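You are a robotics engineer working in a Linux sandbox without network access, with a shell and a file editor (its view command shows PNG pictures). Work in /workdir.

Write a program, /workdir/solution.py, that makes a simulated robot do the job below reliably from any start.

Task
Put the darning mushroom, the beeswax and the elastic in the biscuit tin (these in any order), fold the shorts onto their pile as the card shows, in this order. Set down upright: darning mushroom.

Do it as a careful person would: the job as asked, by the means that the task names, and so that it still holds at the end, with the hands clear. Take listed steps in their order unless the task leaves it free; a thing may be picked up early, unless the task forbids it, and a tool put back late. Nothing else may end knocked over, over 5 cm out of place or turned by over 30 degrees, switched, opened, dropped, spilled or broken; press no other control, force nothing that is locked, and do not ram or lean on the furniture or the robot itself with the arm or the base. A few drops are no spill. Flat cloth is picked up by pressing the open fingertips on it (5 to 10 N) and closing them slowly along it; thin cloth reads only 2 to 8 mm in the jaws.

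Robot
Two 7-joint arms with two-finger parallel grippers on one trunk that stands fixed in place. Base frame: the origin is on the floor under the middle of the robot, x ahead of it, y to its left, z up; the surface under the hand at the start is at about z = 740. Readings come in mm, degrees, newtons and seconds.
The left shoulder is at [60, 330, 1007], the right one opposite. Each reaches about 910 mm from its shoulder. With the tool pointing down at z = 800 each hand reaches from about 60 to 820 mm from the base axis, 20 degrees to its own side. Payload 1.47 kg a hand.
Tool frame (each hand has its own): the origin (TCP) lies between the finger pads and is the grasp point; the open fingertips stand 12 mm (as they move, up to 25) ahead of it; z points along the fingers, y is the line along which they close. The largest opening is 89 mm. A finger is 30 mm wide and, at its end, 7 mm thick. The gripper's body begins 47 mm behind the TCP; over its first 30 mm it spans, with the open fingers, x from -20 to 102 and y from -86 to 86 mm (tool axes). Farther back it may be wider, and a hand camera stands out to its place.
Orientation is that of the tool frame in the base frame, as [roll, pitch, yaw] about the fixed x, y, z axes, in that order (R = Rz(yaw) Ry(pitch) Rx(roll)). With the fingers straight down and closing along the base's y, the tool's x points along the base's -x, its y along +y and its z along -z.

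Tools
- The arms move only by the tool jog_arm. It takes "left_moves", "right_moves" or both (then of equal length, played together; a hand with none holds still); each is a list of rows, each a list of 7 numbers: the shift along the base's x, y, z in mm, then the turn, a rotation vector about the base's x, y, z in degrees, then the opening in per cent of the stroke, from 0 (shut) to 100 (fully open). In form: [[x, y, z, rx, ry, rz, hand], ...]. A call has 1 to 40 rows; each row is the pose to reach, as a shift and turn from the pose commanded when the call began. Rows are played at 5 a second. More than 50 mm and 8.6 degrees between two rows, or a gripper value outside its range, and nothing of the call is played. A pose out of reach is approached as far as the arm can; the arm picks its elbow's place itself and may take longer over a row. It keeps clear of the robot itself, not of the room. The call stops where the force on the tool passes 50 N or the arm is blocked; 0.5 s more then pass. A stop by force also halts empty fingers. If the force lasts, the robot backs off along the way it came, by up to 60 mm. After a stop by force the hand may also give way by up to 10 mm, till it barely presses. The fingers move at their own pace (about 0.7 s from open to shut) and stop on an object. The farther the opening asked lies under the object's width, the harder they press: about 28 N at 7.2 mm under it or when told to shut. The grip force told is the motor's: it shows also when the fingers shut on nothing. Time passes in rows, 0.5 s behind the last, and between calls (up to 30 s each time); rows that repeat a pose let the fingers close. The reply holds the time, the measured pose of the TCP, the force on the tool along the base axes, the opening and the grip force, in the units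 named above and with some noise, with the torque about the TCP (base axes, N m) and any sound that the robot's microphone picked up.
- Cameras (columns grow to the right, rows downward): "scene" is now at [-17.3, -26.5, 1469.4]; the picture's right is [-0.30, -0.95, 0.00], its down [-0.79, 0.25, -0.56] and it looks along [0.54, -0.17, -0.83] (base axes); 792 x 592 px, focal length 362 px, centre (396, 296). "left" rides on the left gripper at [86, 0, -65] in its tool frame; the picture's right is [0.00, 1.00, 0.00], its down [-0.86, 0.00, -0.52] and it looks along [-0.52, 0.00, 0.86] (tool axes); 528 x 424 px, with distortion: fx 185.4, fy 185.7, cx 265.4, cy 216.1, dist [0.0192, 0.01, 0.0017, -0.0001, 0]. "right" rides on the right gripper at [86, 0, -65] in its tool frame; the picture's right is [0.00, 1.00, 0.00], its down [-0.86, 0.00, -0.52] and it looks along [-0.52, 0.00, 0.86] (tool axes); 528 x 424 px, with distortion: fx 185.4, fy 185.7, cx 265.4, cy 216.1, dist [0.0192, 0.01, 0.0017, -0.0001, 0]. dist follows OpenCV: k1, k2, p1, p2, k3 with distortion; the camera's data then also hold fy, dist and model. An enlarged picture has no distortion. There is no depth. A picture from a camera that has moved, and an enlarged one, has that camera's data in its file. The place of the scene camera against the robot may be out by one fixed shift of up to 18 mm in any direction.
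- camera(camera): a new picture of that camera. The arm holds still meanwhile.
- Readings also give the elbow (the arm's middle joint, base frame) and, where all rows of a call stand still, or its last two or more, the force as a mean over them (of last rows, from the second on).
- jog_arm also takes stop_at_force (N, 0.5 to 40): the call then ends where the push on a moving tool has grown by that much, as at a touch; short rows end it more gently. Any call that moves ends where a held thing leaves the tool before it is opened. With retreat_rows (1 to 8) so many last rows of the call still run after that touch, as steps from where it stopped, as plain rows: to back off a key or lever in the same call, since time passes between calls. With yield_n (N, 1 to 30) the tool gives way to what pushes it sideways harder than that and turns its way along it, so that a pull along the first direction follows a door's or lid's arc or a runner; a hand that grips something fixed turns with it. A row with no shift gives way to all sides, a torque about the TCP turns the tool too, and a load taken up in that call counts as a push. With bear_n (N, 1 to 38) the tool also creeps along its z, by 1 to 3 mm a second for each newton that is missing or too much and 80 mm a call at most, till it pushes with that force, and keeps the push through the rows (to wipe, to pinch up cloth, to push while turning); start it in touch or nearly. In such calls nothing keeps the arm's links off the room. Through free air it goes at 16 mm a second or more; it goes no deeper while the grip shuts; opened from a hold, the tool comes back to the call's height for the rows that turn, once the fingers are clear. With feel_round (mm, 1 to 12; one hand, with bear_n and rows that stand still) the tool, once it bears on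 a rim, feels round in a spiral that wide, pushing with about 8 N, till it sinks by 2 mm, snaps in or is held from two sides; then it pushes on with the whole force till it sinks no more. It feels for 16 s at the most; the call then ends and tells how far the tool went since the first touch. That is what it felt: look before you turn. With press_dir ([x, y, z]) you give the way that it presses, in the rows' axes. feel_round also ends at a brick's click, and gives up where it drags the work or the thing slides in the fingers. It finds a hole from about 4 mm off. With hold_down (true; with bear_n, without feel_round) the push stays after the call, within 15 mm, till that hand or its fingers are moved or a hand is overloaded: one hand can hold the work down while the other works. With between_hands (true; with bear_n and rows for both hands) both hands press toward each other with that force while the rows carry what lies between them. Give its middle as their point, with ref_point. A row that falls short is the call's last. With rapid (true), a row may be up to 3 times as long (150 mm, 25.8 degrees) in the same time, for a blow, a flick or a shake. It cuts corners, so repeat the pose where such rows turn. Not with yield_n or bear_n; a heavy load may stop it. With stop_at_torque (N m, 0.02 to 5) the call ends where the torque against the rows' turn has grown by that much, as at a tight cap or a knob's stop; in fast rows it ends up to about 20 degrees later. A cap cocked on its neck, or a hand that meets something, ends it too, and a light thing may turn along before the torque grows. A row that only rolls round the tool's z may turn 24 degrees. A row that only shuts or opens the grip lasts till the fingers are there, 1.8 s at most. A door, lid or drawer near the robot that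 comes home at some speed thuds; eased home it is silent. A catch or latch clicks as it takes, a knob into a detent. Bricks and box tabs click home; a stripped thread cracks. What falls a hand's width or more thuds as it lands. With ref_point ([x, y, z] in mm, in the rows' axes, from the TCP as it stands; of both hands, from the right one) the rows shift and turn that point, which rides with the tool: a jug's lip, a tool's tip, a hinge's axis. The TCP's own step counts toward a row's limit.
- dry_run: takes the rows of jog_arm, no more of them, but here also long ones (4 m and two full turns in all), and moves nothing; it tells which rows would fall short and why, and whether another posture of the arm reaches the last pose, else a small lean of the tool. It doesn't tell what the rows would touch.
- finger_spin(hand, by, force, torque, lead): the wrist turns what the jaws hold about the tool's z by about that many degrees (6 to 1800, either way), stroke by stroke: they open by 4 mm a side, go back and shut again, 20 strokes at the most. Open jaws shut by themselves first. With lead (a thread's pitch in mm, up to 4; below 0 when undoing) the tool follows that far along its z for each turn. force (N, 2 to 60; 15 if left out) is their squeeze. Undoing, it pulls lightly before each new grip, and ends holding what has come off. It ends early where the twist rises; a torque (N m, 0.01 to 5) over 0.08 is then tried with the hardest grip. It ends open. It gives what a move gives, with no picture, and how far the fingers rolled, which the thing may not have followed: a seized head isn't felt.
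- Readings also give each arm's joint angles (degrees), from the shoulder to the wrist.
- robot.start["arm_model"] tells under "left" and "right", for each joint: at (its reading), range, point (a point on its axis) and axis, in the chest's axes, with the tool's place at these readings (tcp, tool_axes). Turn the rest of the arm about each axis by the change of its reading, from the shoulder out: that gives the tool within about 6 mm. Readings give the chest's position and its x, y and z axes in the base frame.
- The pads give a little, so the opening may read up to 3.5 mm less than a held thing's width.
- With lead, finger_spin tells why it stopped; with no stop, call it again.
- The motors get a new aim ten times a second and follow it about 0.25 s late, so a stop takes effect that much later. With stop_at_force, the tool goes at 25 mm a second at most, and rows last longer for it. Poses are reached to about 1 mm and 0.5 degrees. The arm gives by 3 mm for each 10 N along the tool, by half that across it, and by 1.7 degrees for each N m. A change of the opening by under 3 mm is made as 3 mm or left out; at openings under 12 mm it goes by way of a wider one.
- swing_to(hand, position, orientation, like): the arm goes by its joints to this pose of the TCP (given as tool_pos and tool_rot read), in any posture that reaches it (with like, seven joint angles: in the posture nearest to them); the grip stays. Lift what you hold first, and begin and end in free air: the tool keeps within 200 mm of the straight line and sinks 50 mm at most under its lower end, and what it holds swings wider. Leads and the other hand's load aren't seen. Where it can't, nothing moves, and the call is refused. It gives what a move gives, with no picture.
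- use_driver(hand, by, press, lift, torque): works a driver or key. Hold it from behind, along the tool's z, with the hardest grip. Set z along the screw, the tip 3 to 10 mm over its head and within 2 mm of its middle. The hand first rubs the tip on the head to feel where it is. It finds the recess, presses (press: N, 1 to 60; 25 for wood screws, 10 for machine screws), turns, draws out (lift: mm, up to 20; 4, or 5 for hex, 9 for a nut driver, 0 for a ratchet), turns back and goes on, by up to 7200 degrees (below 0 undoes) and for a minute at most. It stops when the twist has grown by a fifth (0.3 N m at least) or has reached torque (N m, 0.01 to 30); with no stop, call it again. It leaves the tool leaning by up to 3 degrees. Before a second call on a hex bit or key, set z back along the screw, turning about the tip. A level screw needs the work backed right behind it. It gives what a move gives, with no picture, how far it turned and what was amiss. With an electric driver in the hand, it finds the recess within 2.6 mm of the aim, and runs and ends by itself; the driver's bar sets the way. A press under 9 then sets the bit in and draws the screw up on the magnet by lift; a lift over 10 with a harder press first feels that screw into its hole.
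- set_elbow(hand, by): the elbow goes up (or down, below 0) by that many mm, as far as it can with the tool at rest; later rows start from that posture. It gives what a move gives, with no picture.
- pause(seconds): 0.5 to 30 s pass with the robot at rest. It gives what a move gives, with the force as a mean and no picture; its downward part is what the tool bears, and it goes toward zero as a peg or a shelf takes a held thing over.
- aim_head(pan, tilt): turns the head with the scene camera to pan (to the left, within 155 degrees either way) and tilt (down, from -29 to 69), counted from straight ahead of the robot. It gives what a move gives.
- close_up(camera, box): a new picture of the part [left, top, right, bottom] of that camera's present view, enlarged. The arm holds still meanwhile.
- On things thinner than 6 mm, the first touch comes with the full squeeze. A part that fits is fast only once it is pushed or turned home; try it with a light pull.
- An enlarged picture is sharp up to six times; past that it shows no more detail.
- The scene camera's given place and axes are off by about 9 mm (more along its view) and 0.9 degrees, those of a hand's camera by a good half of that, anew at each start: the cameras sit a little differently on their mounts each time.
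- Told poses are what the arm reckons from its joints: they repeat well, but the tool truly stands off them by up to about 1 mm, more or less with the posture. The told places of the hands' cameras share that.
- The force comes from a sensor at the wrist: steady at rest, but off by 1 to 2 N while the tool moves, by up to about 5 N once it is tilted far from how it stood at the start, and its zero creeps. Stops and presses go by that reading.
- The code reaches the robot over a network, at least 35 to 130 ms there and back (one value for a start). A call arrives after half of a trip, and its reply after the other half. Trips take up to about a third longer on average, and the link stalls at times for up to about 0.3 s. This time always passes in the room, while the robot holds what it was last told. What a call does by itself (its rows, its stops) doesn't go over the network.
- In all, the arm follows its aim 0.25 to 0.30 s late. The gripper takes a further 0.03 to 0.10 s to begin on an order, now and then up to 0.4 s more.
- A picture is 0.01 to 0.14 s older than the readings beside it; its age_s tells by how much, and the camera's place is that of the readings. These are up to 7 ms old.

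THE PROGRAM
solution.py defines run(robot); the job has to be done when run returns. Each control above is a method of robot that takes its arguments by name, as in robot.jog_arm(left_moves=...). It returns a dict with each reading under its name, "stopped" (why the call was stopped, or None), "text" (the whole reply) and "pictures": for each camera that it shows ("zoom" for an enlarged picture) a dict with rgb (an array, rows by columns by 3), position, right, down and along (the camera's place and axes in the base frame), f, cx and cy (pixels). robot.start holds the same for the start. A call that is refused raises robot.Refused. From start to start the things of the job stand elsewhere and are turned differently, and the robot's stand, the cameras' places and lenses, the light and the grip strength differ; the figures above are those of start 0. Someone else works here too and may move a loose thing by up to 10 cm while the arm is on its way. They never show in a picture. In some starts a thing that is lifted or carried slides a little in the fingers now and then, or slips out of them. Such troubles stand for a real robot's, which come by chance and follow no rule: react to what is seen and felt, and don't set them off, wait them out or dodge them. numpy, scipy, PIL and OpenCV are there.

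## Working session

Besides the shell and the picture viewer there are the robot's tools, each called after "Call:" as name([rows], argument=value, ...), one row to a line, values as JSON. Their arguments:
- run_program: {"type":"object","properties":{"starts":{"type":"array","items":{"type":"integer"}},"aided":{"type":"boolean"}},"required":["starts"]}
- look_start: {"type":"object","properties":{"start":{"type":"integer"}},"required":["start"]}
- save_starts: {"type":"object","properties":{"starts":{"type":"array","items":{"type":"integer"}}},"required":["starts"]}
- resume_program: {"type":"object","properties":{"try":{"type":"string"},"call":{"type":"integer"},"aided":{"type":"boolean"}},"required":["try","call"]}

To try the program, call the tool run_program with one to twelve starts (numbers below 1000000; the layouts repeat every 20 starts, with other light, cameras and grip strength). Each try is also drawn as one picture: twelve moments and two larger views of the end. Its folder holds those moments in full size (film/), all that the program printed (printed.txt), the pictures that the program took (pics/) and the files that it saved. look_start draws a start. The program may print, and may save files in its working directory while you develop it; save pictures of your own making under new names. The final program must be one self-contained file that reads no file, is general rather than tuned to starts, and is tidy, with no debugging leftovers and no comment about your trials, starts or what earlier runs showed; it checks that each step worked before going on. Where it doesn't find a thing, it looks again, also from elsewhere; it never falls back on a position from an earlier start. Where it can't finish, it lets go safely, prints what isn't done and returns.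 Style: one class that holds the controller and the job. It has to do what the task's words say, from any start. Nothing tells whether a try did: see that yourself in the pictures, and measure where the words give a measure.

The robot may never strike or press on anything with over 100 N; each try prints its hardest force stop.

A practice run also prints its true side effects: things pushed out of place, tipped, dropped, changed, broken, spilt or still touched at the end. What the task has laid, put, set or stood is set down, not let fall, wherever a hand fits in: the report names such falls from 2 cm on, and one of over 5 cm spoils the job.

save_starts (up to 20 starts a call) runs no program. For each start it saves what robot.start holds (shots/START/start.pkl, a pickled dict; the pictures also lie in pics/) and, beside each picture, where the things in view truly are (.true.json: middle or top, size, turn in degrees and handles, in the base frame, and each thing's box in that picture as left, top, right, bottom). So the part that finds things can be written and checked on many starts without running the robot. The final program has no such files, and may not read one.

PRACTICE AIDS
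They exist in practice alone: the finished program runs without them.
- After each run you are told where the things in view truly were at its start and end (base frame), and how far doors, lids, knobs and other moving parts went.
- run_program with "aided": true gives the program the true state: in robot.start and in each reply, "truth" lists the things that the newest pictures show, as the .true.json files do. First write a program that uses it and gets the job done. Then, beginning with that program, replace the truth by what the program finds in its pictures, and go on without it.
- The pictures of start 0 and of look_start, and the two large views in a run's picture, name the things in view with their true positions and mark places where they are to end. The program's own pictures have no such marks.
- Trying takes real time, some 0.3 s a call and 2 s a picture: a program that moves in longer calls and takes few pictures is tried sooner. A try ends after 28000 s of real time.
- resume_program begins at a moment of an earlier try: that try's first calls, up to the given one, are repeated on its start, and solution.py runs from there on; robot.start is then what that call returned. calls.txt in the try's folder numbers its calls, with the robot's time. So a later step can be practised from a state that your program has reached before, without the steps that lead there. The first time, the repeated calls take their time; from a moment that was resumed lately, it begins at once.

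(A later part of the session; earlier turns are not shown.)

```bash
cd /workdir && grep -rl "card" --include=*.py dev src | head; ls -la runs | head -20; ls pics | head; cat dev/r_v.py; cat dev/r_pat.py; cat dev/mk2.sh; cat dev/tab.py; cat dev/vf.py
```

```text
total 872
drwxr-xr-x 216 agent agent 12288 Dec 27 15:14 .
drwxr-xr-x  10 agent agent  4096 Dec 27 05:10 ..
drwxr-xr-x   4 agent agent  4096 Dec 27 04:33 002_start0
drwxr-xr-x   4 agent agent  4096 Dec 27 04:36 003_start1
drwxr-xr-x   4 agent agent  4096 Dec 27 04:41 004_start13
drwxr-xr-x   4 agent agent  4096 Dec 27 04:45 005_start13
drwxr-xr-x   4 agent agent  4096 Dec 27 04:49 006_start13
drwxr-xr-x   4 agent agent  4096 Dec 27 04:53 007_start13
drwxr-xr-x   4 agent agent  4096 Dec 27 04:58 008_start13
drwxr-xr-x   4 agent agent  4096 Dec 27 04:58 008_start17
drwxr-xr-x   4 agent agent  4096 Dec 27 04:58 008_start7
drwxr-xr-x   4 agent agent  4096 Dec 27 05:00 009_start7
drwxr-xr-x   4 agent agent  4096 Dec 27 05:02 010_start13
drwxr-xr-x   4 agent agent  4096 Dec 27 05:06 011_start0
drwxr-xr-x   4 agent agent  4096 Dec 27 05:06 011_start112
drwxr-xr-x   4 agent agent  4096 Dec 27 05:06 011_start210
drwxr-xr-x   4 agent agent  4096 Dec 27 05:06 011_start22
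drwxr-xr-x   4 agent agent  4096 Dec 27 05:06 011_start43
drwxr-xr-x   4 agent agent  4096 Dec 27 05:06 011_start7
PILES={0:(607,-729,-9),1:(602,-535,5),2:(727,-715,-14),3:(521,-597,-8),4:(577,-605,1),5:(685,-580,-7),6:(662,-549,-24),7:(655,-581,3),8:(473,-659,5),9:(684,-640,4),10:(624,-723,2),11:(650,-589,11),12:(508,-667,-2),13:(606,-533,-24),14:(548,-638,-2),15:(567,-531,22),16:(640,-630,18),17:(491,-645,29),18:(581,-676,10),19:(614,-535,25)}
def main(j):
    j.find_tin(); frame,shape=j.fold_leg_on_leg(); j.rest('right'); pile,ps=j.find_pile(j.halved_middle(frame,shape))
    c=j.to_base(pile,[-106,-115]); key=min(PILES,key=lambda n:np.linalg.norm(c-PILES[n][:2])+2*abs(pile[2]-PILES[n][2]))
    V=dict(hang=165,eu=-184,ev=-91,last=22,over=60,aside=48,a0=0,a1=90,l0=0,l1=60,lean1=42,side0=0,up=45,yaw0=0,lim=42,y0=20,y1=70,dip=0,margin=15); V.update(variant(j,VARIANTS,str(key)))
    turn=j.wrist_yaw('right',j.to_base(pile,[0,-100]),pile[2]-90)-pile[2]; hang=V['hang']
    def held(u,aside,height,lean,side=0,yaw=0):
        xy=j.to_base(pile,[u,V['ev']-aside])
        for forward in range(int(lean),50,2):
            pose=j.tip_pose(xy,768+height,pile[2]+turn+yaw,forward*j.heading(pile[2]+V.get('ly',0)*yaw)+side*j.heading(pile[2]-90))
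            if j.reach_left('right',pose)>=V['margin']: break
        return pose
    fw=lambda p:p[4:]@j.heading(pile[2])
    end=V['eu']; aside=V['aside']; s0=V['side0']
    pinch=j.take_middle(frame,shape,turn)
    j.move_cloth({'right':[j.at_height(pinch,768+hang+60)]},20)
    over=next((u for u in range(V['over'],0,-5) if fw(held(u,aside,hang+V['up'],0,s0))<V['lim']),0)
    span=min(over-end,hang+20)
    j.move_cloth({'right':[held(over,aside,hang+V['up'],0,s0,V['yaw0'])]},25); j.state=j.robot.pause(seconds=2)
    print('over',over,'lean',round(fw(j.pose('right'))),'hang',S(pts(j,pile)[[0,1,4]]-[over,V['ev']-aside,768+hang+V['up']]))
    arc=[held(over-span*np.sin(np.radians(a)),np.interp(a,[V['a0'],V['a1']],[aside,0]),max(hang*np.cos(np.radians(a))-V['dip']*np.interp(a,[0,40,70],[1,1,0]),V['last']),np.interp(a,[V['l0'],V['l1']],[0,V['lean1']]),np.interp(a,[15,50],[s0,0]),np.interp(a,[V['y0'],V['y1']],[V['yaw0'],0])) for a in range(0,91,10)]
    j.move_cloth({'right':arc+[held(end,0,V['last'],V['lean1'])]},15)
    j.set_fingers({'right':25},rows=3)
    back=j.pose('right')-np.append(45*j.tool_axes('right')[:,2],np.zeros(3)); j.go('right',back,j.at_height(back,back[2]+60),step=20); j.rise('right',900)
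    j.ops=j.ops[-4:-3]; j.check_pile(pile,ps)
def S(a): return str(np.round(a).astype(int).tolist()).replace(' ','')
def pts(j,fr): t=j.cloth(); return np.array([[*j.to_frame(fr,p[:2]),p[2]] for p in t['own_corners']+[t['neck']]])
def which(j,pat='050'):
    import glob
    C=lambda T:np.array([t for t in T if t['name']=='red shorts'][0]['own_corners'])
    return min(glob.glob(f'/workdir/runs/{pat}_*'),key=lambda s:abs(C(pickle.load(open(f'{s}/f3.pkl','rb'))['truth'])-C(j.robot.truth)).sum())
def pat(j,pile,u,v,turn,grip=45,force=3,first=False):
    j.grip['right']=grip; xy=j.to_base(pile,[u,v])
    pose=j.tip_pose(xy,818,j.wrist_yaw('right',xy,pile[2]+turn)); pose=j.tip_pose(xy,818,pose[3],j.lean_to_reach('right',pose))
    if first: j.swing('right',j.at_height(pose,pose[2]+60))
    j.go('right',pose); j.touch_down('right',pose[2]-55,force); z=j.tcp('right')[2]-pose[2]+818; j.rise('right',pose[2]); print(f"{z:.0f}>{j.cloth()['top_z']:.0f}",end=' ')
#!/bin/bash
cd /workdir; rm -rf dev/slots; mkdir -m 777 dev/slots; cat src/[0-9]*.py dev/devjob.py - > solution.py; python3 -m py_compile solution.py
exec(open('/workdir/dev/off.py').read())
import os,re
j=job()
PILES={0:(607,-729,-9),1:(602,-535,5),2:(727,-715,-14),3:(521,-597,-8),4:(577,-605,1),5:(685,-580,-7),6:(662,-549,-24),7:(655,-581,3),8:(473,-659,5),9:(684,-640,4),10:(624,-723,2),11:(650,-589,11),12:(508,-667,-2),13:(606,-533,-24),14:(548,-638,-2),15:(567,-531,22),16:(640,-630,18),17:(491,-645,29),18:(581,-676,10),19:(614,-535,25)}
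def truepile(n):
    p=np.array(PILES[n%20],float); return np.array([*j.to_base(p,[106,115]),p[2]])
def pts(t,fr): return np.array([[*j.to_frame(fr,p[:2]),p[2]] for p in t['own_corners']+[t['neck']]])
def S(a): return str(np.round(a).astype(int).tolist()).replace(' ','')
def shorts(k): return [t for t in k['truth'] if t['name']=='red shorts'][0]
if __name__=='__main__':
 for r in sys.argv[1].split(','):
  if r=='-': r=os.path.basename(sorted(glob.glob('/workdir/runs/*'))[-1])[:3]
  for d in sorted(glob.glob(f'/workdir/runs/{r}_*')):
    if not os.path.exists(d+'/f3.pkl'): continue
    n=int(d.split('start')[1]); k3=pickle.load(open(d+'/f3.pkl','rb')); pile=k3['pile']; tp=truepile(n)
    lines=open(d+'/log.txt').read().split('\n')
    idx=[i for i,l in enumerate(lines) if ' cloth ' in l]
    L=[eval(lines[i].split(' ',2)[2]) for i in idx]; H=[np.array(eval(re.search(r' r (\[.*?\])',lines[i-1]).group(1))) for i in idx]
    k=pickle.load(open(d+'/f1.pkl','rb')); c=k['corner']
    a=pts(L[-3],np.array([*H[-3][:2],c[2]])); a[:,2]-=H[-3][2]-23
    print(n,'pile err',S([*j.to_frame(tp,pile[:2]),pile[2]-tp[2]]),'f1neck',S(pts(shorts(k),c)[4,:2]),'lift',S(a),'end',S(pts(shorts(k3),tp)[[0,1,4],:2]))
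exec(open('/workdir/dev/off.py').read())
import os
# vf.py run_prefix name z half
ims=[]; z=float(sys.argv[3]); h=int(sys.argv[4])
hw=160
for r in sys.argv[1].split(','):
  if r=='-': r=os.path.basename(sorted(glob.glob('/workdir/runs/*'))[-1])[:3]
  for f in sorted(glob.glob(f'/workdir/runs/{r}_*/{sys.argv[2]}.pkl')):
    k=pickle.load(open(f,'rb')); j=job(); j.camera_error=k['err']; v=k['view']; j.balance(v,k['c'],h)
    top=j.top_view(v,z); red=j.redness(top)>.5; top=top*(0.8/np.median(top[red][:,0])); top=np.where(red[...,None],top[...,:1]**2*1.5*np.array([1,.62,.62],'f4'),top*.6)
    T=[t for t in k['truth'] if t['name']=='red shorts']
    im=show(j,top,k['c'],(h,hw),182/hw,[c[:2] for c in T[0]['own_corners']]+[T[0]['neck'][:2]] if T else [],k.get('lines',[]))
    cv2.putText(im,f.split('/')[-2]+' '+f.split('/')[-1][:-4],(5,20),0,.6,(255,0,0),2); ims.append(im)
grid(ims,min(len(ims),4))
```

View /workdir/runs/075_start422/pics/199_zoom.png

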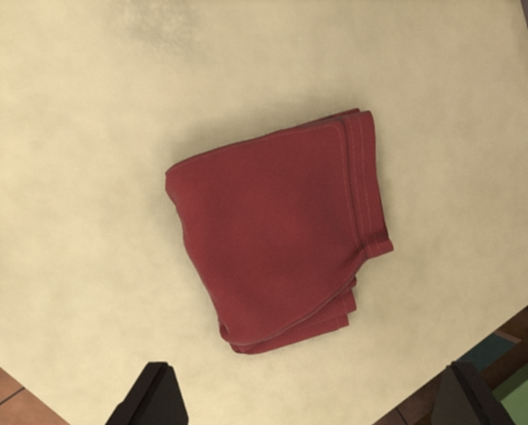

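```bash
cd /workdir && ls runs/002_start0 runs/002_start0/pics runs/003_start1/pics; cat runs/002_start0/calls.txt | cut -c1-200 | head -20; cat dev/devjob.py
```

```text
runs/002_start0:
calls.txt
film
film.png
pics
printed.txt
solution.py

runs/002_start0/pics:
000_left.json
000_left.png
000_right.json
000_right.png
000_scene.json
000_scene.png
002_scene.json
002_scene.png
003_zoom.json
003_zoom.png
004_zoom.json
004_zoom.png
005_zoom.json
005_zoom.png
006_zoom.json
006_zoom.png
008_right.json
008_right.png
009_zoom.json
009_zoom.png

runs/003_start1/pics:
000_left.json
000_left.png
000_right.json
000_right.png
000_scene.json
000_scene.png
005_zoom.json
005_zoom.png
008_zoom.json
008_zoom.png
009_right.json
009_right.png
011_zoom.json
011_zoom.png
013_zoom.json
013_zoom.png
016_zoom.json
016_zoom.png
018_zoom.json
018_zoom.png
023_zoom.json
023_zoom.png
1 3.9 s jog_arm
2 3.9 s camera
3 4.0 s close_up
4 4.1 s close_up
5 4.2 s close_up
6 4.3 s close_up
7 6.7 s jog_arm
8 6.8 s camera
9 6.9 s close_up


import pickle,time,os,traceback
class Spy:
    def __init__(s,r): s.r=r; s.start=r.start; s.Refused=r.Refused; s.truth=r.start.get('truth',[]); s.n=0; s.log=open('log.txt','w'); s.t0=time.time(); s.views=[]
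    def __getattr__(s,name):
        def f(**kw):
            try: r=getattr(s.r,name)(**kw)
            except s.Refused as e: print('REFUSED',name,e); raise
            s.n+=1
            if r.get('truth'): s.truth=r['truth']
            if name in('jog_arm','swing_to'):
                print(s.n,name,r['clock'],{k:v for k,v in kw.items() if 'moves' not in k and name=='jog_arm'},*[f"{h[0]} {r[h+'_tool_pos']} F{r[h+'_contact_force']} o{r[h+'_opening']} g{r[h+'_gripper_force']} {[int(j) for j in r[h+'_joint angles']]} e{[int(j) for j in r[h+'_elbow']]}" for h in('left','right') if h+'_moves' in kw or kw.get('hand')==h],(r['stopped'] or '')[:90],file=s.log,flush=True)
                for l in r['text'].split('\n'):
                    if 'joints allow' in l: continue
                    if ':' not in l[:45] or 'reach' in l or 'sound' in l or 'heard' in l or 'micro' in l: print('!!',s.n,l[:140])
            return r
        return f
class DevJob(Job):
    V={}
    def __init__(s,robot): super().__init__(Spy(robot)); s.ops=[]
    def __new__(cls,robot):
        if set(robot.start['pictures'])!={'left','right','scene'}:
            robot.start['pictures']=pickle.load(open('/workdir/shots/0/start.pkl','rb'))['pictures']
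    def cloth(s):
        for t in s.robot.truth:
            if t['name']=='red shorts': return t
    def log(s,*a): print(s.robot.n,*a,file=s.robot.log,flush=True)
    def keep(s,name,**kw):
        kw={k:({a:b for a,b in v.items() if a!='colour'} if isinstance(v,dict) else v) for k,v in kw.items()}
        pickle.dump(dict(kw,err=s.camera_error,mount=s.mount,lens=s.lens,truth=s.robot.truth,n=s.robot.n,places=s.places),open(name+'.pkl','wb'))
    def load(s,f):
        k=pickle.load(open(f,'rb')); s.camera_error=k['err']; s.mount=k['mount']; s.lens=k['lens']; s.places=k['places']
        for h in s.SIDE: s.grip[h]=0 if s.state[h+'_gripper_force']>5 or s.opening(h)<12 else min(100,s.opening(h)/.888)
        return k
    def look(s,*a): s.last=super().look(*a); return s.last
    def pick(s,name,*a):
        r=super().pick(name,*a); s.log('picked',name,r)
        if not r: print(s.robot.n,'miss',name,end='; ')
        return r
    def follow_tin(s):
        b=s.places['tin']; r=super().follow_tin()
        if r: print(s.robot.n,'tin moved',(s.places['tin']-b).round(),end='; ')
        return r
    def lies_as_seen(s,*a):
        r=super().lies_as_seen(*a)
        if not r: print(s.robot.n,'NOT AS SEEN',end='; ')
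        return r
    def pinch(s,poses,*a,**k):
        r=super().pinch(poses,*a,**k); s.ops.append('P'+'/'.join(str(s.opening(h)) for h in poses))
        if not r: print(s.robot.n,'PINCH MISS',end='; ')
        return r
    def move_cloth(s,ways,step):
        try: super().move_cloth(ways,step)
        finally: s.ops.append('/'.join(str(s.opening(h)) for h in ways)); s.log('cloth',s.cloth())
    def take_left_edge(s):
        s.keep('f0'); return super().take_left_edge()
    def find_pile(s,*a):
        s.pile,s.ps=r=super().find_pile(*a); s.keep('fp',view=s.last,c=s.to_base(s.pile,[-105,-110]),pile=s.pile,ps=s.ps,lines=[s.to_base(s.pile,s.ps[::4])]); return r
    def measure_halved(s,frame,shape):
        corner,outline=r=super().measure_halved(frame,shape); t=s.cloth()
        s.keep('f1',view=s.last,frame=frame,shape=shape,corner=corner,c=s.centroid(outline),pile=s.pile,ps=s.ps); s.n1=s.robot.n
        return r
    def check_pile(s,pile,ps):
        c=s.to_base(pile,[-105,-110])
        try: super().check_pile(pile,ps)
        finally:
            v=s.last; t=s.cloth(); o=s.to_frame(pile,s.cloth_near(v,c,783))
            print(' '.join(s.ops),'ext',o.min(0).round(),o.max(0).round(),*(['top',t['top_z'],str([[*s.to_frame(pile,p[:2]).astype(int).tolist(),int(p[2])] for p in t['own_corners']+[t['neck']]]).replace(' ','')] if t else []))
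            s.keep('f3',view=v,c=c,pile=pile,ps=ps,lines=[s.to_base(pile,ps[::4])])
            if s.V.get('stereo',STEREO): stereo(s,pile,'st',ps)
def variant(j,V,key=''):
    k=0
    while True:
        try: os.mkdir(f'/workdir/dev/slots/{key}_{k}'); break
        except FileExistsError: k+=1
    j.V=V[k%len(V)]; j.SECOND_FOLD=dict(j.SECOND_FOLD,**j.V); print('VARIANT',j.V,end=' '); return j.V
def stereo(j,pile,name,ps=None):
    c=j.to_base(pile,[-105,-110]); V=[j.look_from_above('right',c,165,330,90)]; p=j.pose('right')
    a=p[3]
    for d in ((-30,65),(-30,-65)):
        q=p.copy(); q[:2]=j.to_base([*p[:2],a],d)
        while j.reach_left('right',q)<15: q[:2]-=10*j.heading(j.azimuth('right',q))
        j.go('right',q); V.append(j.look('right',c,165))
    for v in V: v.pop('colour')
    j.keep(name,views=V,c=c,pile=pile,ps=ps)
STEREO=False
def main(j): j.run()
def run(robot): main(DevJob(robot))
```

View /workdir/runs/002_start0/pics/003_zoom.png

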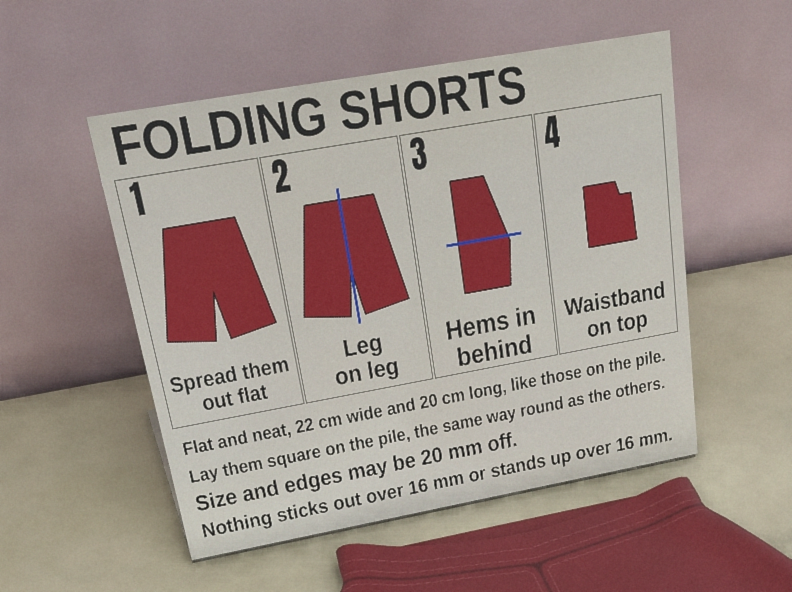

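```bash
cd /workdir && for r in 072 074; do for d in runs/${r}_*; do echo -n "$(basename $d) "; grep -o "top [0-9.]* .*" $d/printed.txt | head -1; echo; done; done | grep -v '^$'; cat dev/hs.py; cat dev/r_p3.py; cat dev/r_p2.py; ls runs | cut -d_ -f1 | uniq -c | tail -32 | tr '\n' ' '
```

```text
072_start320 top 796.0 [[-70,-210,772],[-58,-213,780],[-15,-159,774],[-15,-157,786],[4,-16,780]]
072_start322 top 801.0 [[-87,-156,772],[-63,-182,772],[-9,-156,774],[-20,-149,797],[7,-17,785]]
072_start324 top 806.0 [[-98,-174,772],[-61,-218,778],[-10,-146,774],[-13,-139,798],[-8,-3,783]]
072_start325 top 800.0 [[-77,-213,772],[-52,-217,774],[-1,-145,774],[-11,-132,800],[1,0,780]]
072_start327 top 799.0 [[-79,-185,772],[-52,-216,774],[2,-141,775],[-10,-130,798],[0,2,780]]
072_start331 top 797.0 [[-103,-186,775],[-59,-220,775],[-12,-150,776],[-7,-138,791],[1,-7,776]]
072_start332 top 795.0 [[-73,-222,772],[-59,-228,775],[-1,-147,774],[-10,-140,795],[1,-1,779]]
072_start333 top 801.0 [[-79,-215,772],[-57,-217,778],[-1,-141,774],[-9,-136,792],[-1,2,781]]
072_start334 top 803.0 [[-69,-209,772],[-57,-217,783],[2,-142,774],[-9,-133,790],[-1,0,781]]
072_start335 top 803.0 [[-74,-214,772],[-54,-219,774],[0,-147,774],[-13,-141,803],[4,-8,784]]
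072_start337 top 797.0 [[-75,-214,772],[-52,-218,775],[-1,-143,774],[-12,-138,797],[0,2,779]]
072_start338 top 805.0 [[-95,-175,772],[-55,-219,775],[-3,-147,774],[-12,-128,802],[-1,0,779]]
074_start205 
074_start207 top 811.0 [[-82,-173,772],[-55,-219,777],[-3,-150,775],[-15,-132,802],[4,-12,786]]
074_start209 top 810.0 [[-84,-213,772],[-78,-234,773],[-22,-169,774],[-25,-166,797],[9,-38,788]]
074_start211 top 812.0 [[-85,-200,772],[-49,-209,776],[-9,-155,776],[-14,-132,805],[2,-11,780]]
074_start225 top 812.0 [[-78,-204,772],[-56,-221,777],[-4,-149,775],[-11,-130,800],[0,-5,782]]
074_start227 top 810.0 [[-71,-208,772],[-53,-216,782],[-4,-149,775],[-15,-129,801],[0,-7,784]]
074_start229 top 819.0 [[-135,-204,772],[-83,-224,778],[-27,-180,776],[-32,-161,803],[13,-48,785]]
074_start231 top 812.0 [[-85,-219,772],[-51,-216,775],[-4,-151,776],[-13,-138,801],[1,-9,784]]
074_start245 top 812.0 [[-87,-185,772],[-53,-220,770],[-3,-153,776],[-16,-140,802],[7,-15,786]]
074_start247 top 816.0 [[-86,-187,772],[-57,-208,772],[-12,-165,775],[-15,-138,803],[4,-20,779]]
074_start249 top 818.0 [[-106,-231,771],[-97,-236,790],[-10,-164,776],[-20,-149,801],[7,-26,787]]
074_start251 top 813.0 [[-90,-198,772],[-53,-217,771],[-4,-150,775],[-14,-135,802],[4,-9,785]]
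exec(open('/workdir/dev/off.py').read())
import os,time
def sweep(j,V,pile,zs=np.arange(736,830,2.),z0=785):
    U,W=np.meshgrid(np.arange(35,-245,-.5),np.arange(30,-250,-.5),indexing='ij'); xy=j.to_base(pile,np.stack([U,W],-1)); S=[]
    G=[np.log(np.asarray(v['rgb'],'f4').sum(2)+10) for v in V]; G=[cv2.GaussianBlur(g,(0,0),.9)-cv2.GaussianBlur(g,(0,0),5) for g in G]
    G=[g/np.sqrt(cv2.GaussianBlur(g*g,(0,0),6)+1e-6) for g in G]
    for z in zs:
        I=[cv2.remap(g,j.project(v,np.dstack([xy,np.full(U.shape,z)])).astype('f4'),None,cv2.INTER_LINEAR) for g,v in zip(G,V)]
        S.append(cv2.GaussianBlur(I[0]*I[1]+I[0]*I[2]+I[1]*I[2],(0,0),7)/3)
    S=np.array(S); Z=zs[S.argmax(0)]
    rgb=cv2.remap(np.asarray(V[0]['rgb']),j.project(V[0],np.dstack([xy,cv2.medianBlur(Z.astype('f4'),5)*0+z0])).astype('f4'),None,cv2.INTER_LINEAR)
    return Z,S.max(0),rgb
if __name__=='__main__':
  top=[];bot=[]
  for r in sys.argv[1].split(','):
    if r=='-': r=os.path.basename(sorted(glob.glob('/workdir/runs/*'))[-1])[:3]
    for f in sorted(glob.glob(f'/workdir/runs/{r}_*/{sys.argv[2]}.pkl')):
        k=pickle.load(open(f,'rb')); j=job(); j.camera_error=k['err']; dz=31*(k["c"][1]>-400); Z,S,rgb=sweep(j,k["views"],k["pile"],z0=785-dz)
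        im=cv2.applyColorMap(np.clip((Z-765+dz)*255/56,0,255).astype('u1'),cv2.COLORMAP_TURBO); im[S<.12]=0
        g=rgb[...,0].astype('f4'); g=np.clip((g/np.median(g[200:400,100:350]))**2*140,0,255); red=rgb[...,0]>1.3*rgb[...,1]; g=np.where(red[...,None],g[...,None]*[.7,.7,1.1],60).clip(0,255).astype('u1')
        z=(Z+dz)[(S>.15)&(Z+dz>779)&(Z+dz<825)&cv2.erode((red*1).astype("u1"),np.ones((25,25))).astype(bool)]; tag=f.split('/')[-2][4:]+' '+f.split('/')[-1][:-4]
        if len(z): print(tag,'pct10,50,90,99',np.percentile(z,[10,50,90,99]),'q',np.median(S).round(2))
        for a,L in((g,top),(im,bot)):
            cv2.polylines(a,[np.array([(2*(30-v),2*(35-u)) for u,v in k['ps'][::4]]).astype('i4')],True,(255,255,255),1)
            T=[t for t in k['truth'] if t['name']=='red shorts']
            for p in (T[0]['own_corners']+[T[0]['neck']] if T else []):
                u,v=j.to_frame(k['pile'],p[:2]); cv2.drawMarker(a,(int(2*(30-v)),int(2*(35-u))),(0,255,0),cv2.MARKER_CROSS,13,2)
            a=cv2.resize(a,(290,290),interpolation=cv2.INTER_AREA); cv2.putText(a,tag,(5,14),0,.5,(0,255,255),1); L.append(a)
  grid(top+bot,len(top))
def S(a): return str(np.round(a).astype(int).tolist()).replace(' ','')
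def pts(j,fr): t=j.cloth(); return np.array([[*j.to_frame(fr,p[:2]),p[2]] for p in t['own_corners']+[t['neck']]])
def main(j):
    k=j.load(SRC+'/f1.pkl'); c=k['corner']; p=j.pose('right')
    for w,a in SCAN:
        P=pts(j,c); u0=P[2:4,0].mean()
        xy=j.to_base(c,[u0-a,-92]); pose=j.tip_pose(xy,748,p[3]); fr=np.array([*xy,c[2]])
        j.grip['right']=100*w/j.STROKE
        j.move({'right':[j.at_height(pose,pose[2]+a_) for a_ in (25,12)]}); j.touch_down('right',pose[2]-15); A=pts(j,fr)
        j.set_fingers({'right':0},rows=8,bear_n=8,press_dir=[0,0,-1])
        print(w,a,'before',S(A[:,0]),'op',j.opening('right'),'drawn',S((pts(j,fr)-A)[:,0]),'top',j.cloth()['top_z'])
        j.set_fingers({'right':w},rows=8,bear_n=8,press_dir=[0,0,-1]); j.rise('right',800)
def S(a): return str(np.round(a).astype(int).tolist()).replace(' ','')
def pts(j,fr): t=j.cloth(); return np.array([[*j.to_frame(fr,p[:2]),p[2]] for p in t['own_corners']+[t['neck']]])
def main(j):
    k=j.load(SRC+'/f1.pkl'); V=variant(j,VARIANTS); c=k['corner']; p=j.pose('right')
    xy=j.to_base(c,[-197,-92]); pose=j.tip_pose(xy,748,p[3]); fr=np.array([*xy,c[2]])
    j.grip['right']=100*V['w']/j.STROKE
    j.move({'right':[j.at_height(pose,pose[2]+a) for a in (70,22)]}); j.touch_down('right',pose[2]-15); a=pts(j,fr)
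    if V['pre']: j.set_fingers({'right':V['w']},rows=3,bear_n=V['pre'],press_dir=[0,0,-1])
    print('pre',j.state['right_contact_force'],j.state['right_ft_torque'],j.tcp('right')[2],end=' ')
    j.set_fingers({'right':0},rows=V.get('rows',8),bear_n=V['f'],press_dir=[0,0,-1]); j.set_fingers({'right':0})
    print('op',j.opening('right'),'drawn',S((pts(j,fr)-a)[:,:2]),'top',j.cloth()['top_z'])
    j.go('right',j.at_height(pose,1001),step=20); b=pts(j,fr); b[:,2]-=j.tcp('right')[2]-23; print(j.opening('right'),'lift',S(b))
      1 044       1 045       1 046       1 047       1 048       1 049      12 050       1 051       1 052       1 053       1 054       1 055       1 056       1 057       1 058       1 059       1 060       1 061       1 062       1 063       1 064       1 065       1 066       1 067       1 068       1 069       1 070       1 071      12 072      12 073      12 074      12 075 
```

```bash
cd /workdir && for d in runs/05[1-9]_* runs/06* runs/07[01]_*; do echo "== $(basename $d)"; sed -n '/^def run(robot): main/,$p' $d/solution.py | grep -v "^def S(\|^def pts\|^def which\|^def run(robot)\|import glob\|C=lambda\|return min(glob\|^def pat(\|j.grip\['right'\]=grip; xy\|pose=j.tip_pose(xy,818\|if first: j.swing\|j.go('right',pose); j.touch_down" | cut -c1-260 | head -12; cut -c1-330 $d/printed.txt | head -8; done 2>&1 | head -230
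```

```text
== 051_start350
def main(j):
    k=j.load(which(j)+'/f3.pkl'); pile,ps=k['pile'],k['ps']; print(j.cloth()['top_z'],end=' ')
    stereo(j,pile,'st0',ps)
    for i,p in enumerate(j.PATS): pat(j,pile,*p,first=i==0)
    stereo(j,pile,'st1',ps); print(S(pts(j,pile)))
813.0 783>812 786>808 790>806 784>805 789>806 786>806 780>806 781>809 [[-53,-173,772],[-50,-221,770],[-4,-140,774],[-13,-141,794],[-8,-3,785]]
== 052_start305
def main(j):
    k=j.load(which(j)+'/f3.pkl'); pile,ps=k['pile'],k['ps']; print(j.cloth()['top_z'],end=' ')
    stereo(j,pile,'st0',ps)
    for i,p in enumerate(j.PATS): pat(j,pile,*p,first=i==0)
    stereo(j,pile,'st1',ps); print(S(pts(j,pile)))
813.0 783>811 784>809 788>808 782>803 784>803 786>803 784>803 786>804 [[-62,-172,772],[-49,-212,775],[2,-135,774],[-7,-125,797],[-4,7,782]]
== 053_start303
def main(j):
    k=j.load(which(j)+'/f3.pkl'); pile,ps=k['pile'],k['ps']; print(j.cloth()['top_z'],end=' ')
    stereo(j,pile,'st0',ps)
    for i,p in enumerate(j.PATS): pat(j,pile,*p,first=i==0)
    stereo(j,pile,'st1',ps); print(S(pts(j,pile)))
811.0 788>809 786>804 785>802 781>800 781>800 779>800 784>801 781>800 [[-60,-190,772],[-57,-216,775],[-7,-136,774],[-10,-137,785],[-4,7,781]]
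== 054_start309
def main(j):
    k=j.load(which(j)+'/f3.pkl'); pile,ps=k['pile'],k['ps']; print(j.cloth()['top_z'],end=' ')
    stereo(j,pile,'st0',ps)
    for i,p in enumerate(j.PATS): pat(j,pile,*p,first=i==0)
    stereo(j,pile,'st1',ps); print(S(pts(j,pile)))
809.0 784>808 786>807 786>807 784>804 792>804 788>803 779>804 788>803 [[-51,-154,772],[-40,-197,771],[0,-149,775],[-10,-137,797],[0,-3,778]]
== 055_start317
def main(j):
    k=j.load(which(j)+'/f3.pkl'); pile,ps=k['pile'],k['ps']; print(j.cloth()['top_z'],end=' ')
    stereo(j,pile,'st0',ps)
    for i,p in enumerate(j.PATS): pat(j,pile,*p,first=i==0)
    stereo(j,pile,'st1',ps); print(S(pts(j,pile)))
811.0 781>806 783>805 784>805 780>802 780>802 780>802 782>802 782>802 [[-59,-205,772],[-38,-207,775],[-13,-135,774],[-14,-136,789],[-6,5,782]]
== 056_start350
VARIANTS=[{'side0':20},{'side0':35}]
def main(j):
    src=min(glob.glob('/workdir/runs/050_*'),key=lambda s:abs(C(pickle.load(open(f'{s}/f1.pkl','rb'))['truth'])-C(j.robot.truth)).sum())
    k=j.load(f'{src}/f1.pkl'); V=dict(w=80,hang=165,eu=-183,ev=-87,last=22,over=60,aside=45,lean0=0,lean1=42,side0=0,side1=0,pat=1,a=3,b=0,up=45,yaw0=0,lim=42); V.update(variant(j,VARIANTS,src[-3:])); c=k['corner']; pile=k['pile']; ps=k['ps']
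    turn=j.wrist_yaw('right',j.to_base(pile,[0,-100]),pile[2]-90)-pile[2]
    pinch=j.tip_pose(j.to_base(c,[-V['a'],-V['b']]),748,c[2]+turn); hang=V['hang']
    j.pinch({'right':pinch},V['w'],8,3)
    def held(u,aside,height,lean,side,yaw=0):
        xy=j.to_base(pile,[u,V['ev']-V['b']-aside])
        for forward in range(int(lean),50,2):
            pose=j.tip_pose(xy,768+height,pile[2]+turn+yaw,forward*j.heading(pile[2])+side*j.heading(pile[2]-90))
            if j.reach_left('right',pose)>=15: break
VARIANT {'side0': 20} lift [[-39,-91,-146],[-10,-88,-158],[32,76,-176]] over 60 lean 30 hang [[-64,-6,-153],[-56,-28,-154],[63,20,-182]]
top0 828.0 P7.9 7.7 ext [-218. -219.] [3. 2.] top 807.0 [[-97,-117,771],[-88,-136,772],[-15,-153,773],[-19,-158,786],[1,-21,784]]
== 057_start350
VARIANTS=[{'side0':20},{'side0':35}]
def main(j):
    src=min(glob.glob('/workdir/runs/050_*'),key=lambda s:abs(C(pickle.load(open(f'{s}/f1.pkl','rb'))['truth'])-C(j.robot.truth)).sum())
    k=j.load(f'{src}/f1.pkl'); V=dict(w=80,hang=165,eu=-183,ev=-87,last=22,over=60,aside=45,lean0=0,lean1=42,side0=0,side1=0,pat=1,a=3,b=0,up=45,yaw0=0,lim=42); V.update(variant(j,VARIANTS,src[-3:])); c=k['corner']; pile=k['pile']; ps=k['ps']
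    turn=j.wrist_yaw('right',j.to_base(pile,[0,-100]),pile[2]-90)-pile[2]
    pinch=j.tip_pose(j.to_base(c,[-V['a'],-V['b']]),748,c[2]+turn); hang=V['hang']
    j.pinch({'right':pinch},V['w'],8,3)
    def held(u,aside,height,lean,side,yaw=0):
        xy=j.to_base(pile,[u,V['ev']-V['b']-aside])
        for forward in range(int(lean),50,2):
            pose=j.tip_pose(xy,768+height,pile[2]+turn+yaw,forward*j.heading(pile[2])+side*j.heading(pile[2]-90))
            if j.reach_left('right',pose)>=15: break
VARIANT {'side0': 35} lift [[-39,-91,-146],[-10,-87,-159],[34,75,-175]] over 60 lean 22 hang [[-33,-106,-120],[-10,-109,-129],[54,-17,-183]]
top0 835.0 P7.9 7.7 ext [-219. -238.] [8. 2.] top 823.0 [[-95,-225,772],[-89,-235,784],[-27,-174,776],[-23,-156,799],[6,-33,779]]
== 058_start302
VARIANTS=[{'side0':20},{'side0':35}]
def main(j):
    src=min(glob.glob('/workdir/runs/050_*'),key=lambda s:abs(C(pickle.load(open(f'{s}/f1.pkl','rb'))['truth'])-C(j.robot.truth)).sum())
    k=j.load(f'{src}/f1.pkl'); V=dict(w=80,hang=165,eu=-183,ev=-87,last=22,over=60,aside=45,lean0=0,lean1=42,side0=0,side1=0,pat=1,a=3,b=0,up=45,yaw0=0,lim=42); V.update(variant(j,VARIANTS,src[-3:])); c=k['corner']; pile=k['pile']; ps=k['ps']
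    turn=j.wrist_yaw('right',j.to_base(pile,[0,-100]),pile[2]-90)-pile[2]
    pinch=j.tip_pose(j.to_base(c,[-V['a'],-V['b']]),748,c[2]+turn); hang=V['hang']
    j.pinch({'right':pinch},V['w'],8,3)
    def held(u,aside,height,lean,side,yaw=0):
        xy=j.to_base(pile,[u,V['ev']-V['b']-aside])
        for forward in range(int(lean),50,2):
            pose=j.tip_pose(xy,768+height,pile[2]+turn+yaw,forward*j.heading(pile[2])+side*j.heading(pile[2]-90))
            if j.reach_left('right',pose)>=15: break
VARIANT {'side0': 20} lift [[-38,-90,-146],[-6,-87,-159],[39,70,-178]] over 0 lean 44 hang [[-30,-9,-162],[-17,-40,-159],[62,23,-182]]
top0 823.0 P8.9 7.0 ext [-235. -218.] [13.  2.] top 812.0 [[-90,-127,772],[-86,-144,772],[-29,-182,774],[-35,-179,798],[8,-52,787]]
== 059_start305
VARIANTS=[{'side0':20},{'side0':35}]
def main(j):
    src=min(glob.glob('/workdir/runs/050_*'),key=lambda s:abs(C(pickle.load(open(f'{s}/f1.pkl','rb'))['truth'])-C(j.robot.truth)).sum())
    k=j.load(f'{src}/f1.pkl'); V=dict(w=80,hang=165,eu=-183,ev=-87,last=22,over=60,aside=45,lean0=0,lean1=42,side0=0,side1=0,pat=1,a=3,b=0,up=45,yaw0=0,lim=42); V.update(variant(j,VARIANTS,src[-3:])); c=k['corner']; pile=k['pile']; ps=k['ps']
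    turn=j.wrist_yaw('right',j.to_base(pile,[0,-100]),pile[2]-90)-pile[2]
    pinch=j.tip_pose(j.to_base(c,[-V['a'],-V['b']]),748,c[2]+turn); hang=V['hang']
    j.pinch({'right':pinch},V['w'],8,3)
    def held(u,aside,height,lean,side,yaw=0):
        xy=j.to_base(pile,[u,V['ev']-V['b']-aside])
        for forward in range(int(lean),50,2):
            pose=j.tip_pose(xy,768+height,pile[2]+turn+yaw,forward*j.heading(pile[2])+side*j.heading(pile[2]-90))
            if j.reach_left('right',pose)>=15: break
VARIANT {'side0': 20} lift [[-29,-84,-149],[-3,-72,-165],[26,88,-176]] over 60 lean 34 hang [[-56,-46,-149],[-38,-49,-157],[61,31,-185]]
top0 821.0 P8.0 7.7 ext [-217. -219.] [3. 1.] top 802.0 [[-73,-180,772],[-55,-192,775],[-8,-152,774],[-13,-143,797],[3,-8,781]]
== 060_start350
def main(j):
    k=j.load(which(j)+'/f3.pkl'); pile,ps=k['pile'],k['ps']; print(j.cloth()['top_z'],end=' ')
    for i,p in enumerate(j.PATS): pat(j,pile,*p,first=i==0)
    print('|',end=' ')
    for p in ((-80,-90,90),(-135,-95,90),(-165,-60,90),(-190,-75,90),(-190,-135,90),(-170,-180,90),(-110,-165,90),(-40,-120,90)): pat(j,pile,*p)
    print('|',end=' ')
    for p in ((-135,-95,90),(-190,-60,90),(-190,-110,90),(-190,-165,90),(-140,-180,90),(-90,-160,90)): pat(j,pile,*p,force=9)
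    stereo(j,pile,'st1',ps); print(S(pts(j,pile)))
813.0 784>812 787>807 790>806 784>806 789>806 786>806 783>807 781>809 | 786>809 790>809 791>806 789>804 784>804 782>804 785>805 785>805 | 785>806 784>809 783>807 780>807 782>807 785>807 [[-54,-173,772],[-50,-223,770],[-3,-140,773],[-13,-144,793],[-8,-5,787]]
== 061_start305
def main(j):
    k=j.load(which(j)+'/f3.pkl'); pile,ps=k['pile'],k['ps']; print(j.cloth()['top_z'],end=' ')
    for i,p in enumerate(j.PATS): pat(j,pile,*p,first=i==0)
    print('|',end=' ')
    for p in ((-80,-90,90),(-135,-95,90),(-165,-60,90),(-190,-75,90),(-190,-135,90),(-170,-180,90),(-110,-165,90),(-40,-120,90)): pat(j,pile,*p)
    print('|',end=' ')
    for p in ((-135,-95,90),(-190,-60,90),(-190,-110,90),(-190,-165,90),(-140,-180,90),(-90,-160,90)): pat(j,pile,*p,force=9)
    stereo(j,pile,'st1',ps); print(S(pts(j,pile)))
813.0 783>811 784>808 788>808 782>803 784>803 786>803 784>803 786>804 | 784>804 784>805 788>801 785>802 782>802 784>802 782>802 786>803 | 783>803 783>801 781>801 780>801 781>801 782>802 [[-63,-173,772],[-48,-214,776],[2,-136,774],[-7,-126,798],[-4,7,782]]
== 062_start317
def main(j):
    k=j.load(which(j)+'/f3.pkl'); pile,ps=k['pile'],k['ps']; print(j.cloth()['top_z'],end=' ')
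    for i,p in enumerate(j.PATS): pat(j,pile,*p,first=i==0)
    print('|',end=' ')
    for p in ((-80,-90,90),(-135,-95,90),(-165,-60,90),(-190,-75,90),(-190,-135,90),(-170,-180,90),(-110,-165,90),(-40,-120,90)): pat(j,pile,*p)
    print('|',end=' ')
    for p in ((-135,-95,90),(-190,-60,90),(-190,-110,90),(-190,-165,90),(-140,-180,90),(-90,-160,90)): pat(j,pile,*p,force=9)
    stereo(j,pile,'st1',ps); print(S(pts(j,pile)))
811.0 781>807 783>805 783>805 780>802 781>802 780>802 781>802 781>802 | 783>802 782>802 783>802 782>802 782>802 782>797 781>798 780>798 | 782>798 780>796 780>797 780>797 779>797 780>797 [[-61,-208,772],[-39,-208,774],[-13,-135,774],[-17,-139,787],[-7,4,783]]
== 063_start309
def main(j):
    k=j.load(which(j)+'/f3.pkl'); pile,ps=k['pile'],k['ps']; print(j.cloth()['top_z'],end=' ')
    for i,p in enumerate(j.PATS): pat(j,pile,*p,first=i==0)
    print('|',end=' ')
    for p in ((-80,-90,90),(-135,-95,90),(-165,-60,90),(-190,-75,90),(-190,-135,90),(-170,-180,90),(-110,-165,90),(-40,-120,90)): pat(j,pile,*p)
    print('|',end=' ')
    for p in ((-135,-95,90),(-190,-60,90),(-190,-110,90),(-190,-165,90),(-140,-180,90),(-90,-160,90)): pat(j,pile,*p,force=9)
    stereo(j,pile,'st1',ps); print(S(pts(j,pile)))
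809.0 784>808 786>807 786>807 784>804 790>804 788>804 779>804 787>803 | 787>803 786>803 790>800 785>801 783>801 782>801 785>801 789>801 | 784>802 783>802 782>802 780>801 782>801 787>802 [[-51,-154,772],[-40,-197,771],[1,-151,775],[-9,-143,797],[1,-5,778]]
== 064_start350
def main(j):
    k=j.load(which(j)+'/f3.pkl'); pile,ps=k['pile'],k['ps']; print(j.cloth()['top_z'],end=' ')
    for i,p in enumerate(((-183,-175,0),(-188,-105,0),(-175,-40,0),(-125,-30,90),(-55,-30,90),(-30,-120,90),(-80,-155,90),(-130,-175,90),(-130,-95,90),(-170,-55,90),(-190,-110,90),(-172,-178,90))): pat(j,pile,*p,first=i==0,force=6)
    stereo(j,pile,'st1',ps); print(S(pts(j,pile)))
813.0 781>812 785>808 786>806 780>807 779>807 785>807 787>807 783>807 786>807 787>804 783>804 782>804 [[-53,-173,772],[-50,-222,770],[-4,-140,774],[-14,-141,795],[-9,-4,786]]
== 065_start305
def main(j):
    k=j.load(which(j)+'/f3.pkl'); pile,ps=k['pile'],k['ps']; print(j.cloth()['top_z'],end=' ')
    for i,p in enumerate(((-183,-175,0),(-188,-105,0),(-175,-40,0),(-125,-30,90),(-55,-30,90),(-30,-120,90),(-80,-155,90),(-130,-175,90),(-130,-95,90),(-170,-55,90),(-190,-110,90),(-172,-178,90))): pat(j,pile,*p,first=i==0,force=6)
    stereo(j,pile,'st1',ps); print(S(pts(j,pile)))
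813.0 781>811 783>808 787>808 784>807 782>807 786>805 784>805 781>805 784>805 785>802 781>803 784>803 [[-62,-173,772],[-50,-212,776],[1,-136,774],[-6,-125,797],[-4,8,781]]
== 066_start317
def main(j):
    k=j.load(which(j)+'/f3.pkl'); pile,ps=k['pile'],k['ps']; print(j.cloth()['top_z'],end=' ')
    for i,p in enumerate(((-183,-175,0),(-188,-105,0),(-175,-40,0),(-125,-30,90),(-55,-30,90),(-30,-120,90),(-80,-155,90),(-130,-175,90),(-130,-95,90),(-170,-55,90),(-190,-110,90),(-172,-178,90))): pat(j,pile,*p,first=i==0,force=6)
    stereo(j,pile,'st1',ps); print(S(pts(j,pile)))
811.0 781>806 782>804 783>804 781>804 780>805 780>804 780>804 780>801 782>801 784>801 781>801 781>796 [[-61,-208,772],[-40,-207,774],[-13,-135,774],[-13,-137,789],[-7,4,782]]
== 067_start309
def main(j):
    k=j.load(which(j)+'/f3.pkl'); pile,ps=k['pile'],k['ps']; print(j.cloth()['top_z'],end=' ')
    for i,p in enumerate(((-183,-175,0),(-188,-105,0),(-175,-40,0),(-125,-30,90),(-55,-30,90),(-30,-120,90),(-80,-155,90),(-130,-175,90),(-130,-95,90),(-170,-55,90),(-190,-110,90),(-172,-178,90))): pat(j,pile,*p,first=i==0,force=6)
    stereo(j,pile,'st1',ps); print(S(pts(j,pile)))
809.0 783>808 784>806 784>806 785>806 779>806 787>805 789>803 783>803 785>803 789>800 782>800 782>800 [[-51,-154,772],[-40,-196,771],[-1,-148,775],[-10,-138,797],[-1,-3,778]]
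== 068_start350
VARIANTS=[{'lim':33},{'b':10},{'yaw0':25},{'side0':-12}]
def main(j):
    src=min(glob.glob('/workdir/runs/050_*'),key=lambda s:abs(C(pickle.load(open(f'{s}/f1.pkl','rb'))['truth'])-C(j.robot.truth)).sum())
    k=j.load(f'{src}/f1.pkl'); V=dict(w=80,hang=165,eu=-183,ev=-87,last=22,over=60,aside=45,lean0=0,lean1=42,side0=0,side1=0,pat=1,a=3,b=0,up=45,yaw0=0,lim=42); V.update(variant(j,VARIANTS,src[-3:])); c=k['corner']; pile=k['pile']; ps=k['ps']
    turn=j.wrist_yaw('right',j.to_base(pile,[0,-100]),pile[2]-90)-pile[2]
    pinch=j.tip_pose(j.to_base(c,[-V['a'],-V['b']]),748,c[2]+turn); hang=V['hang']
    j.pinch({'right':pinch},V['w'],8,3)
    def held(u,aside,height,lean,side,yaw=0):
        xy=j.to_base(pile,[u,V['ev']-V['b']-aside])
        for forward in range(int(lean),50,2):
            pose=j.tip_pose(xy,768+height,pile[2]+turn+yaw,forward*j.heading(pile[2])+side*j.heading(pile[2]-90))
            if j.reach_left('right',pose)>=15: break
VARIANT {'lim': 33} lift [[-37,-89,-147],[-8,-84,-160],[35,75,-175]] over 10 lean 32 hang [[-62,-27,-162],[-49,-48,-167],[46,70,-173]]
top0 812.0 P8.4 7.9 ext [-220. -218.] [6. 2.] top 799.0 [[-71,-167,772],[-60,-189,773],[-14,-155,774],[-18,-160,789],[3,-23,784]]
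== 069_start350
VARIANTS=[{'lim':33},{'b':10},{'yaw0':25},{'side0':-12}]
def main(j):
    src=min(glob.glob('/workdir/runs/050_*'),key=lambda s:abs(C(pickle.load(open(f'{s}/f1.pkl','rb'))['truth'])-C(j.robot.truth)).sum())
    k=j.load(f'{src}/f1.pkl'); V=dict(w=80,hang=165,eu=-183,ev=-87,last=22,over=60,aside=45,lean0=0,lean1=42,side0=0,side1=0,pat=1,a=3,b=0,up=45,yaw0=0,lim=42); V.update(variant(j,VARIANTS,src[-3:])); c=k['corner']; pile=k['pile']; ps=k['ps']
    turn=j.wrist_yaw('right',j.to_base(pile,[0,-100]),pile[2]-90)-pile[2]
    pinch=j.tip_pose(j.to_base(c,[-V['a'],-V['b']]),748,c[2]+turn); hang=V['hang']
    j.pinch({'right':pinch},V['w'],8,3)
    def held(u,aside,height,lean,side,yaw=0):
        xy=j.to_base(pile,[u,V['ev']-V['b']-aside])
        for forward in range(int(lean),50,2):
            pose=j.tip_pose(xy,768+height,pile[2]+turn+yaw,forward*j.heading(pile[2])+side*j.heading(pile[2]-90))
            if j.reach_left('right',pose)>=15: break
VARIANT {'b': 10} lift [[-34,-94,-141],[-5,-91,-154],[53,79,-176]] over 45 lean 42 hang [[-47,-31,-162],[-26,-50,-165],[45,74,-176]]
top0 818.0 P7.9 7.7 ext [-212. -217.] [6. 2.] top 799.0 [[-68,-176,772],[-52,-222,770],[0,-149,774],[-9,-144,795],[2,-8,784]]
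== 070_start350
VARIANTS=[{'lim':33},{'b':10},{'yaw0':25},{'side0':-12}]
def main(j):
    src=min(glob.glob('/workdir/runs/050_*'),key=lambda s:abs(C(pickle.load(open(f'{s}/f1.pkl','rb'))['truth'])-C(j.robot.truth)).sum())
    k=j.load(f'{src}/f1.pkl'); V=dict(w=80,hang=165,eu=-183,ev=-87,last=22,over=60,aside=45,lean0=0,lean1=42,side0=0,side1=0,pat=1,a=3,b=0,up=45,yaw0=0,lim=42); V.update(variant(j,VARIANTS,src[-3:])); c=k['corner']; pile=k['pile']; ps=k['ps']
    turn=j.wrist_yaw('right',j.to_base(pile,[0,-100]),pile[2]-90)-pile[2]
    pinch=j.tip_pose(j.to_base(c,[-V['a'],-V['b']]),748,c[2]+turn); hang=V['hang']
    j.pinch({'right':pinch},V['w'],8,3)
    def held(u,aside,height,lean,side,yaw=0):
        xy=j.to_base(pile,[u,V['ev']-V['b']-aside])
        for forward in range(int(lean),50,2):
            pose=j.tip_pose(xy,768+height,pile[2]+turn+yaw,forward*j.heading(pile[2])+side*j.heading(pile[2]-90))
            if j.reach_left('right',pose)>=15: break
VARIANT {'yaw0': 25} lift [[-39,-91,-146],[-10,-87,-159],[34,75,-175]] over 55 lean 42 hang [[-50,-28,-158],[-32,-42,-159],[49,46,-181]]
top0 812.0 P7.9 7.7 ext [-214. -218.] [-1.  2.] top 799.0 [[-61,-175,772],[-51,-206,784],[-11,-147,776],[-10,-139,789],[-4,-4,779]]
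== 071_start350
VARIANTS=[{'lim':33},{'b':10},{'yaw0':25},{'side0':-12}]
def main(j):
    src=min(glob.glob('/workdir/runs/050_*'),key=lambda s:abs(C(pickle.load(open(f'{s}/f1.pkl','rb'))['truth'])-C(j.robot.truth)).sum())
    k=j.load(f'{src}/f1.pkl'); V=dict(w=80,hang=165,eu=-183,ev=-87,last=22,over=60,aside=45,lean0=0,lean1=42,side0=0,side1=0,pat=1,a=3,b=0,up=45,yaw0=0,lim=42); V.update(variant(j,VARIANTS,src[-3:])); c=k['corner']; pile=k['pile']; ps=k['ps']
    turn=j.wrist_yaw('right',j.to_base(pile,[0,-100]),pile[2]-90)-pile[2]
    pinch=j.tip_pose(j.to_base(c,[-V['a'],-V['b']]),748,c[2]+turn); hang=V['hang']
    j.pinch({'right':pinch},V['w'],8,3)
    def held(u,aside,height,lean,side,yaw=0):
        xy=j.to_base(pile,[u,V['ev']-V['b']-aside])
        for forward in range(int(lean),50,2):
            pose=j.tip_pose(xy,768+height,pile[2]+turn+yaw,forward*j.heading(pile[2])+side*j.heading(pile[2]-90))
            if j.reach_left('right',pose)>=15: break
VARIANT {'side0': -12} lift [[-39,-91,-146],[-11,-87,-159],[34,76,-175]] over 10 lean 42 hang [[-43,-29,-173],[-24,-49,-177],[29,91,-163]]
top0 809.0 P7.9 7.7 ext [-217. -217.] [-0.  3.] top 798.0 [[-68,-158,772],[-51,-211,771],[-6,-139,775],[-14,-148,791],[-2,-11,783]]
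```

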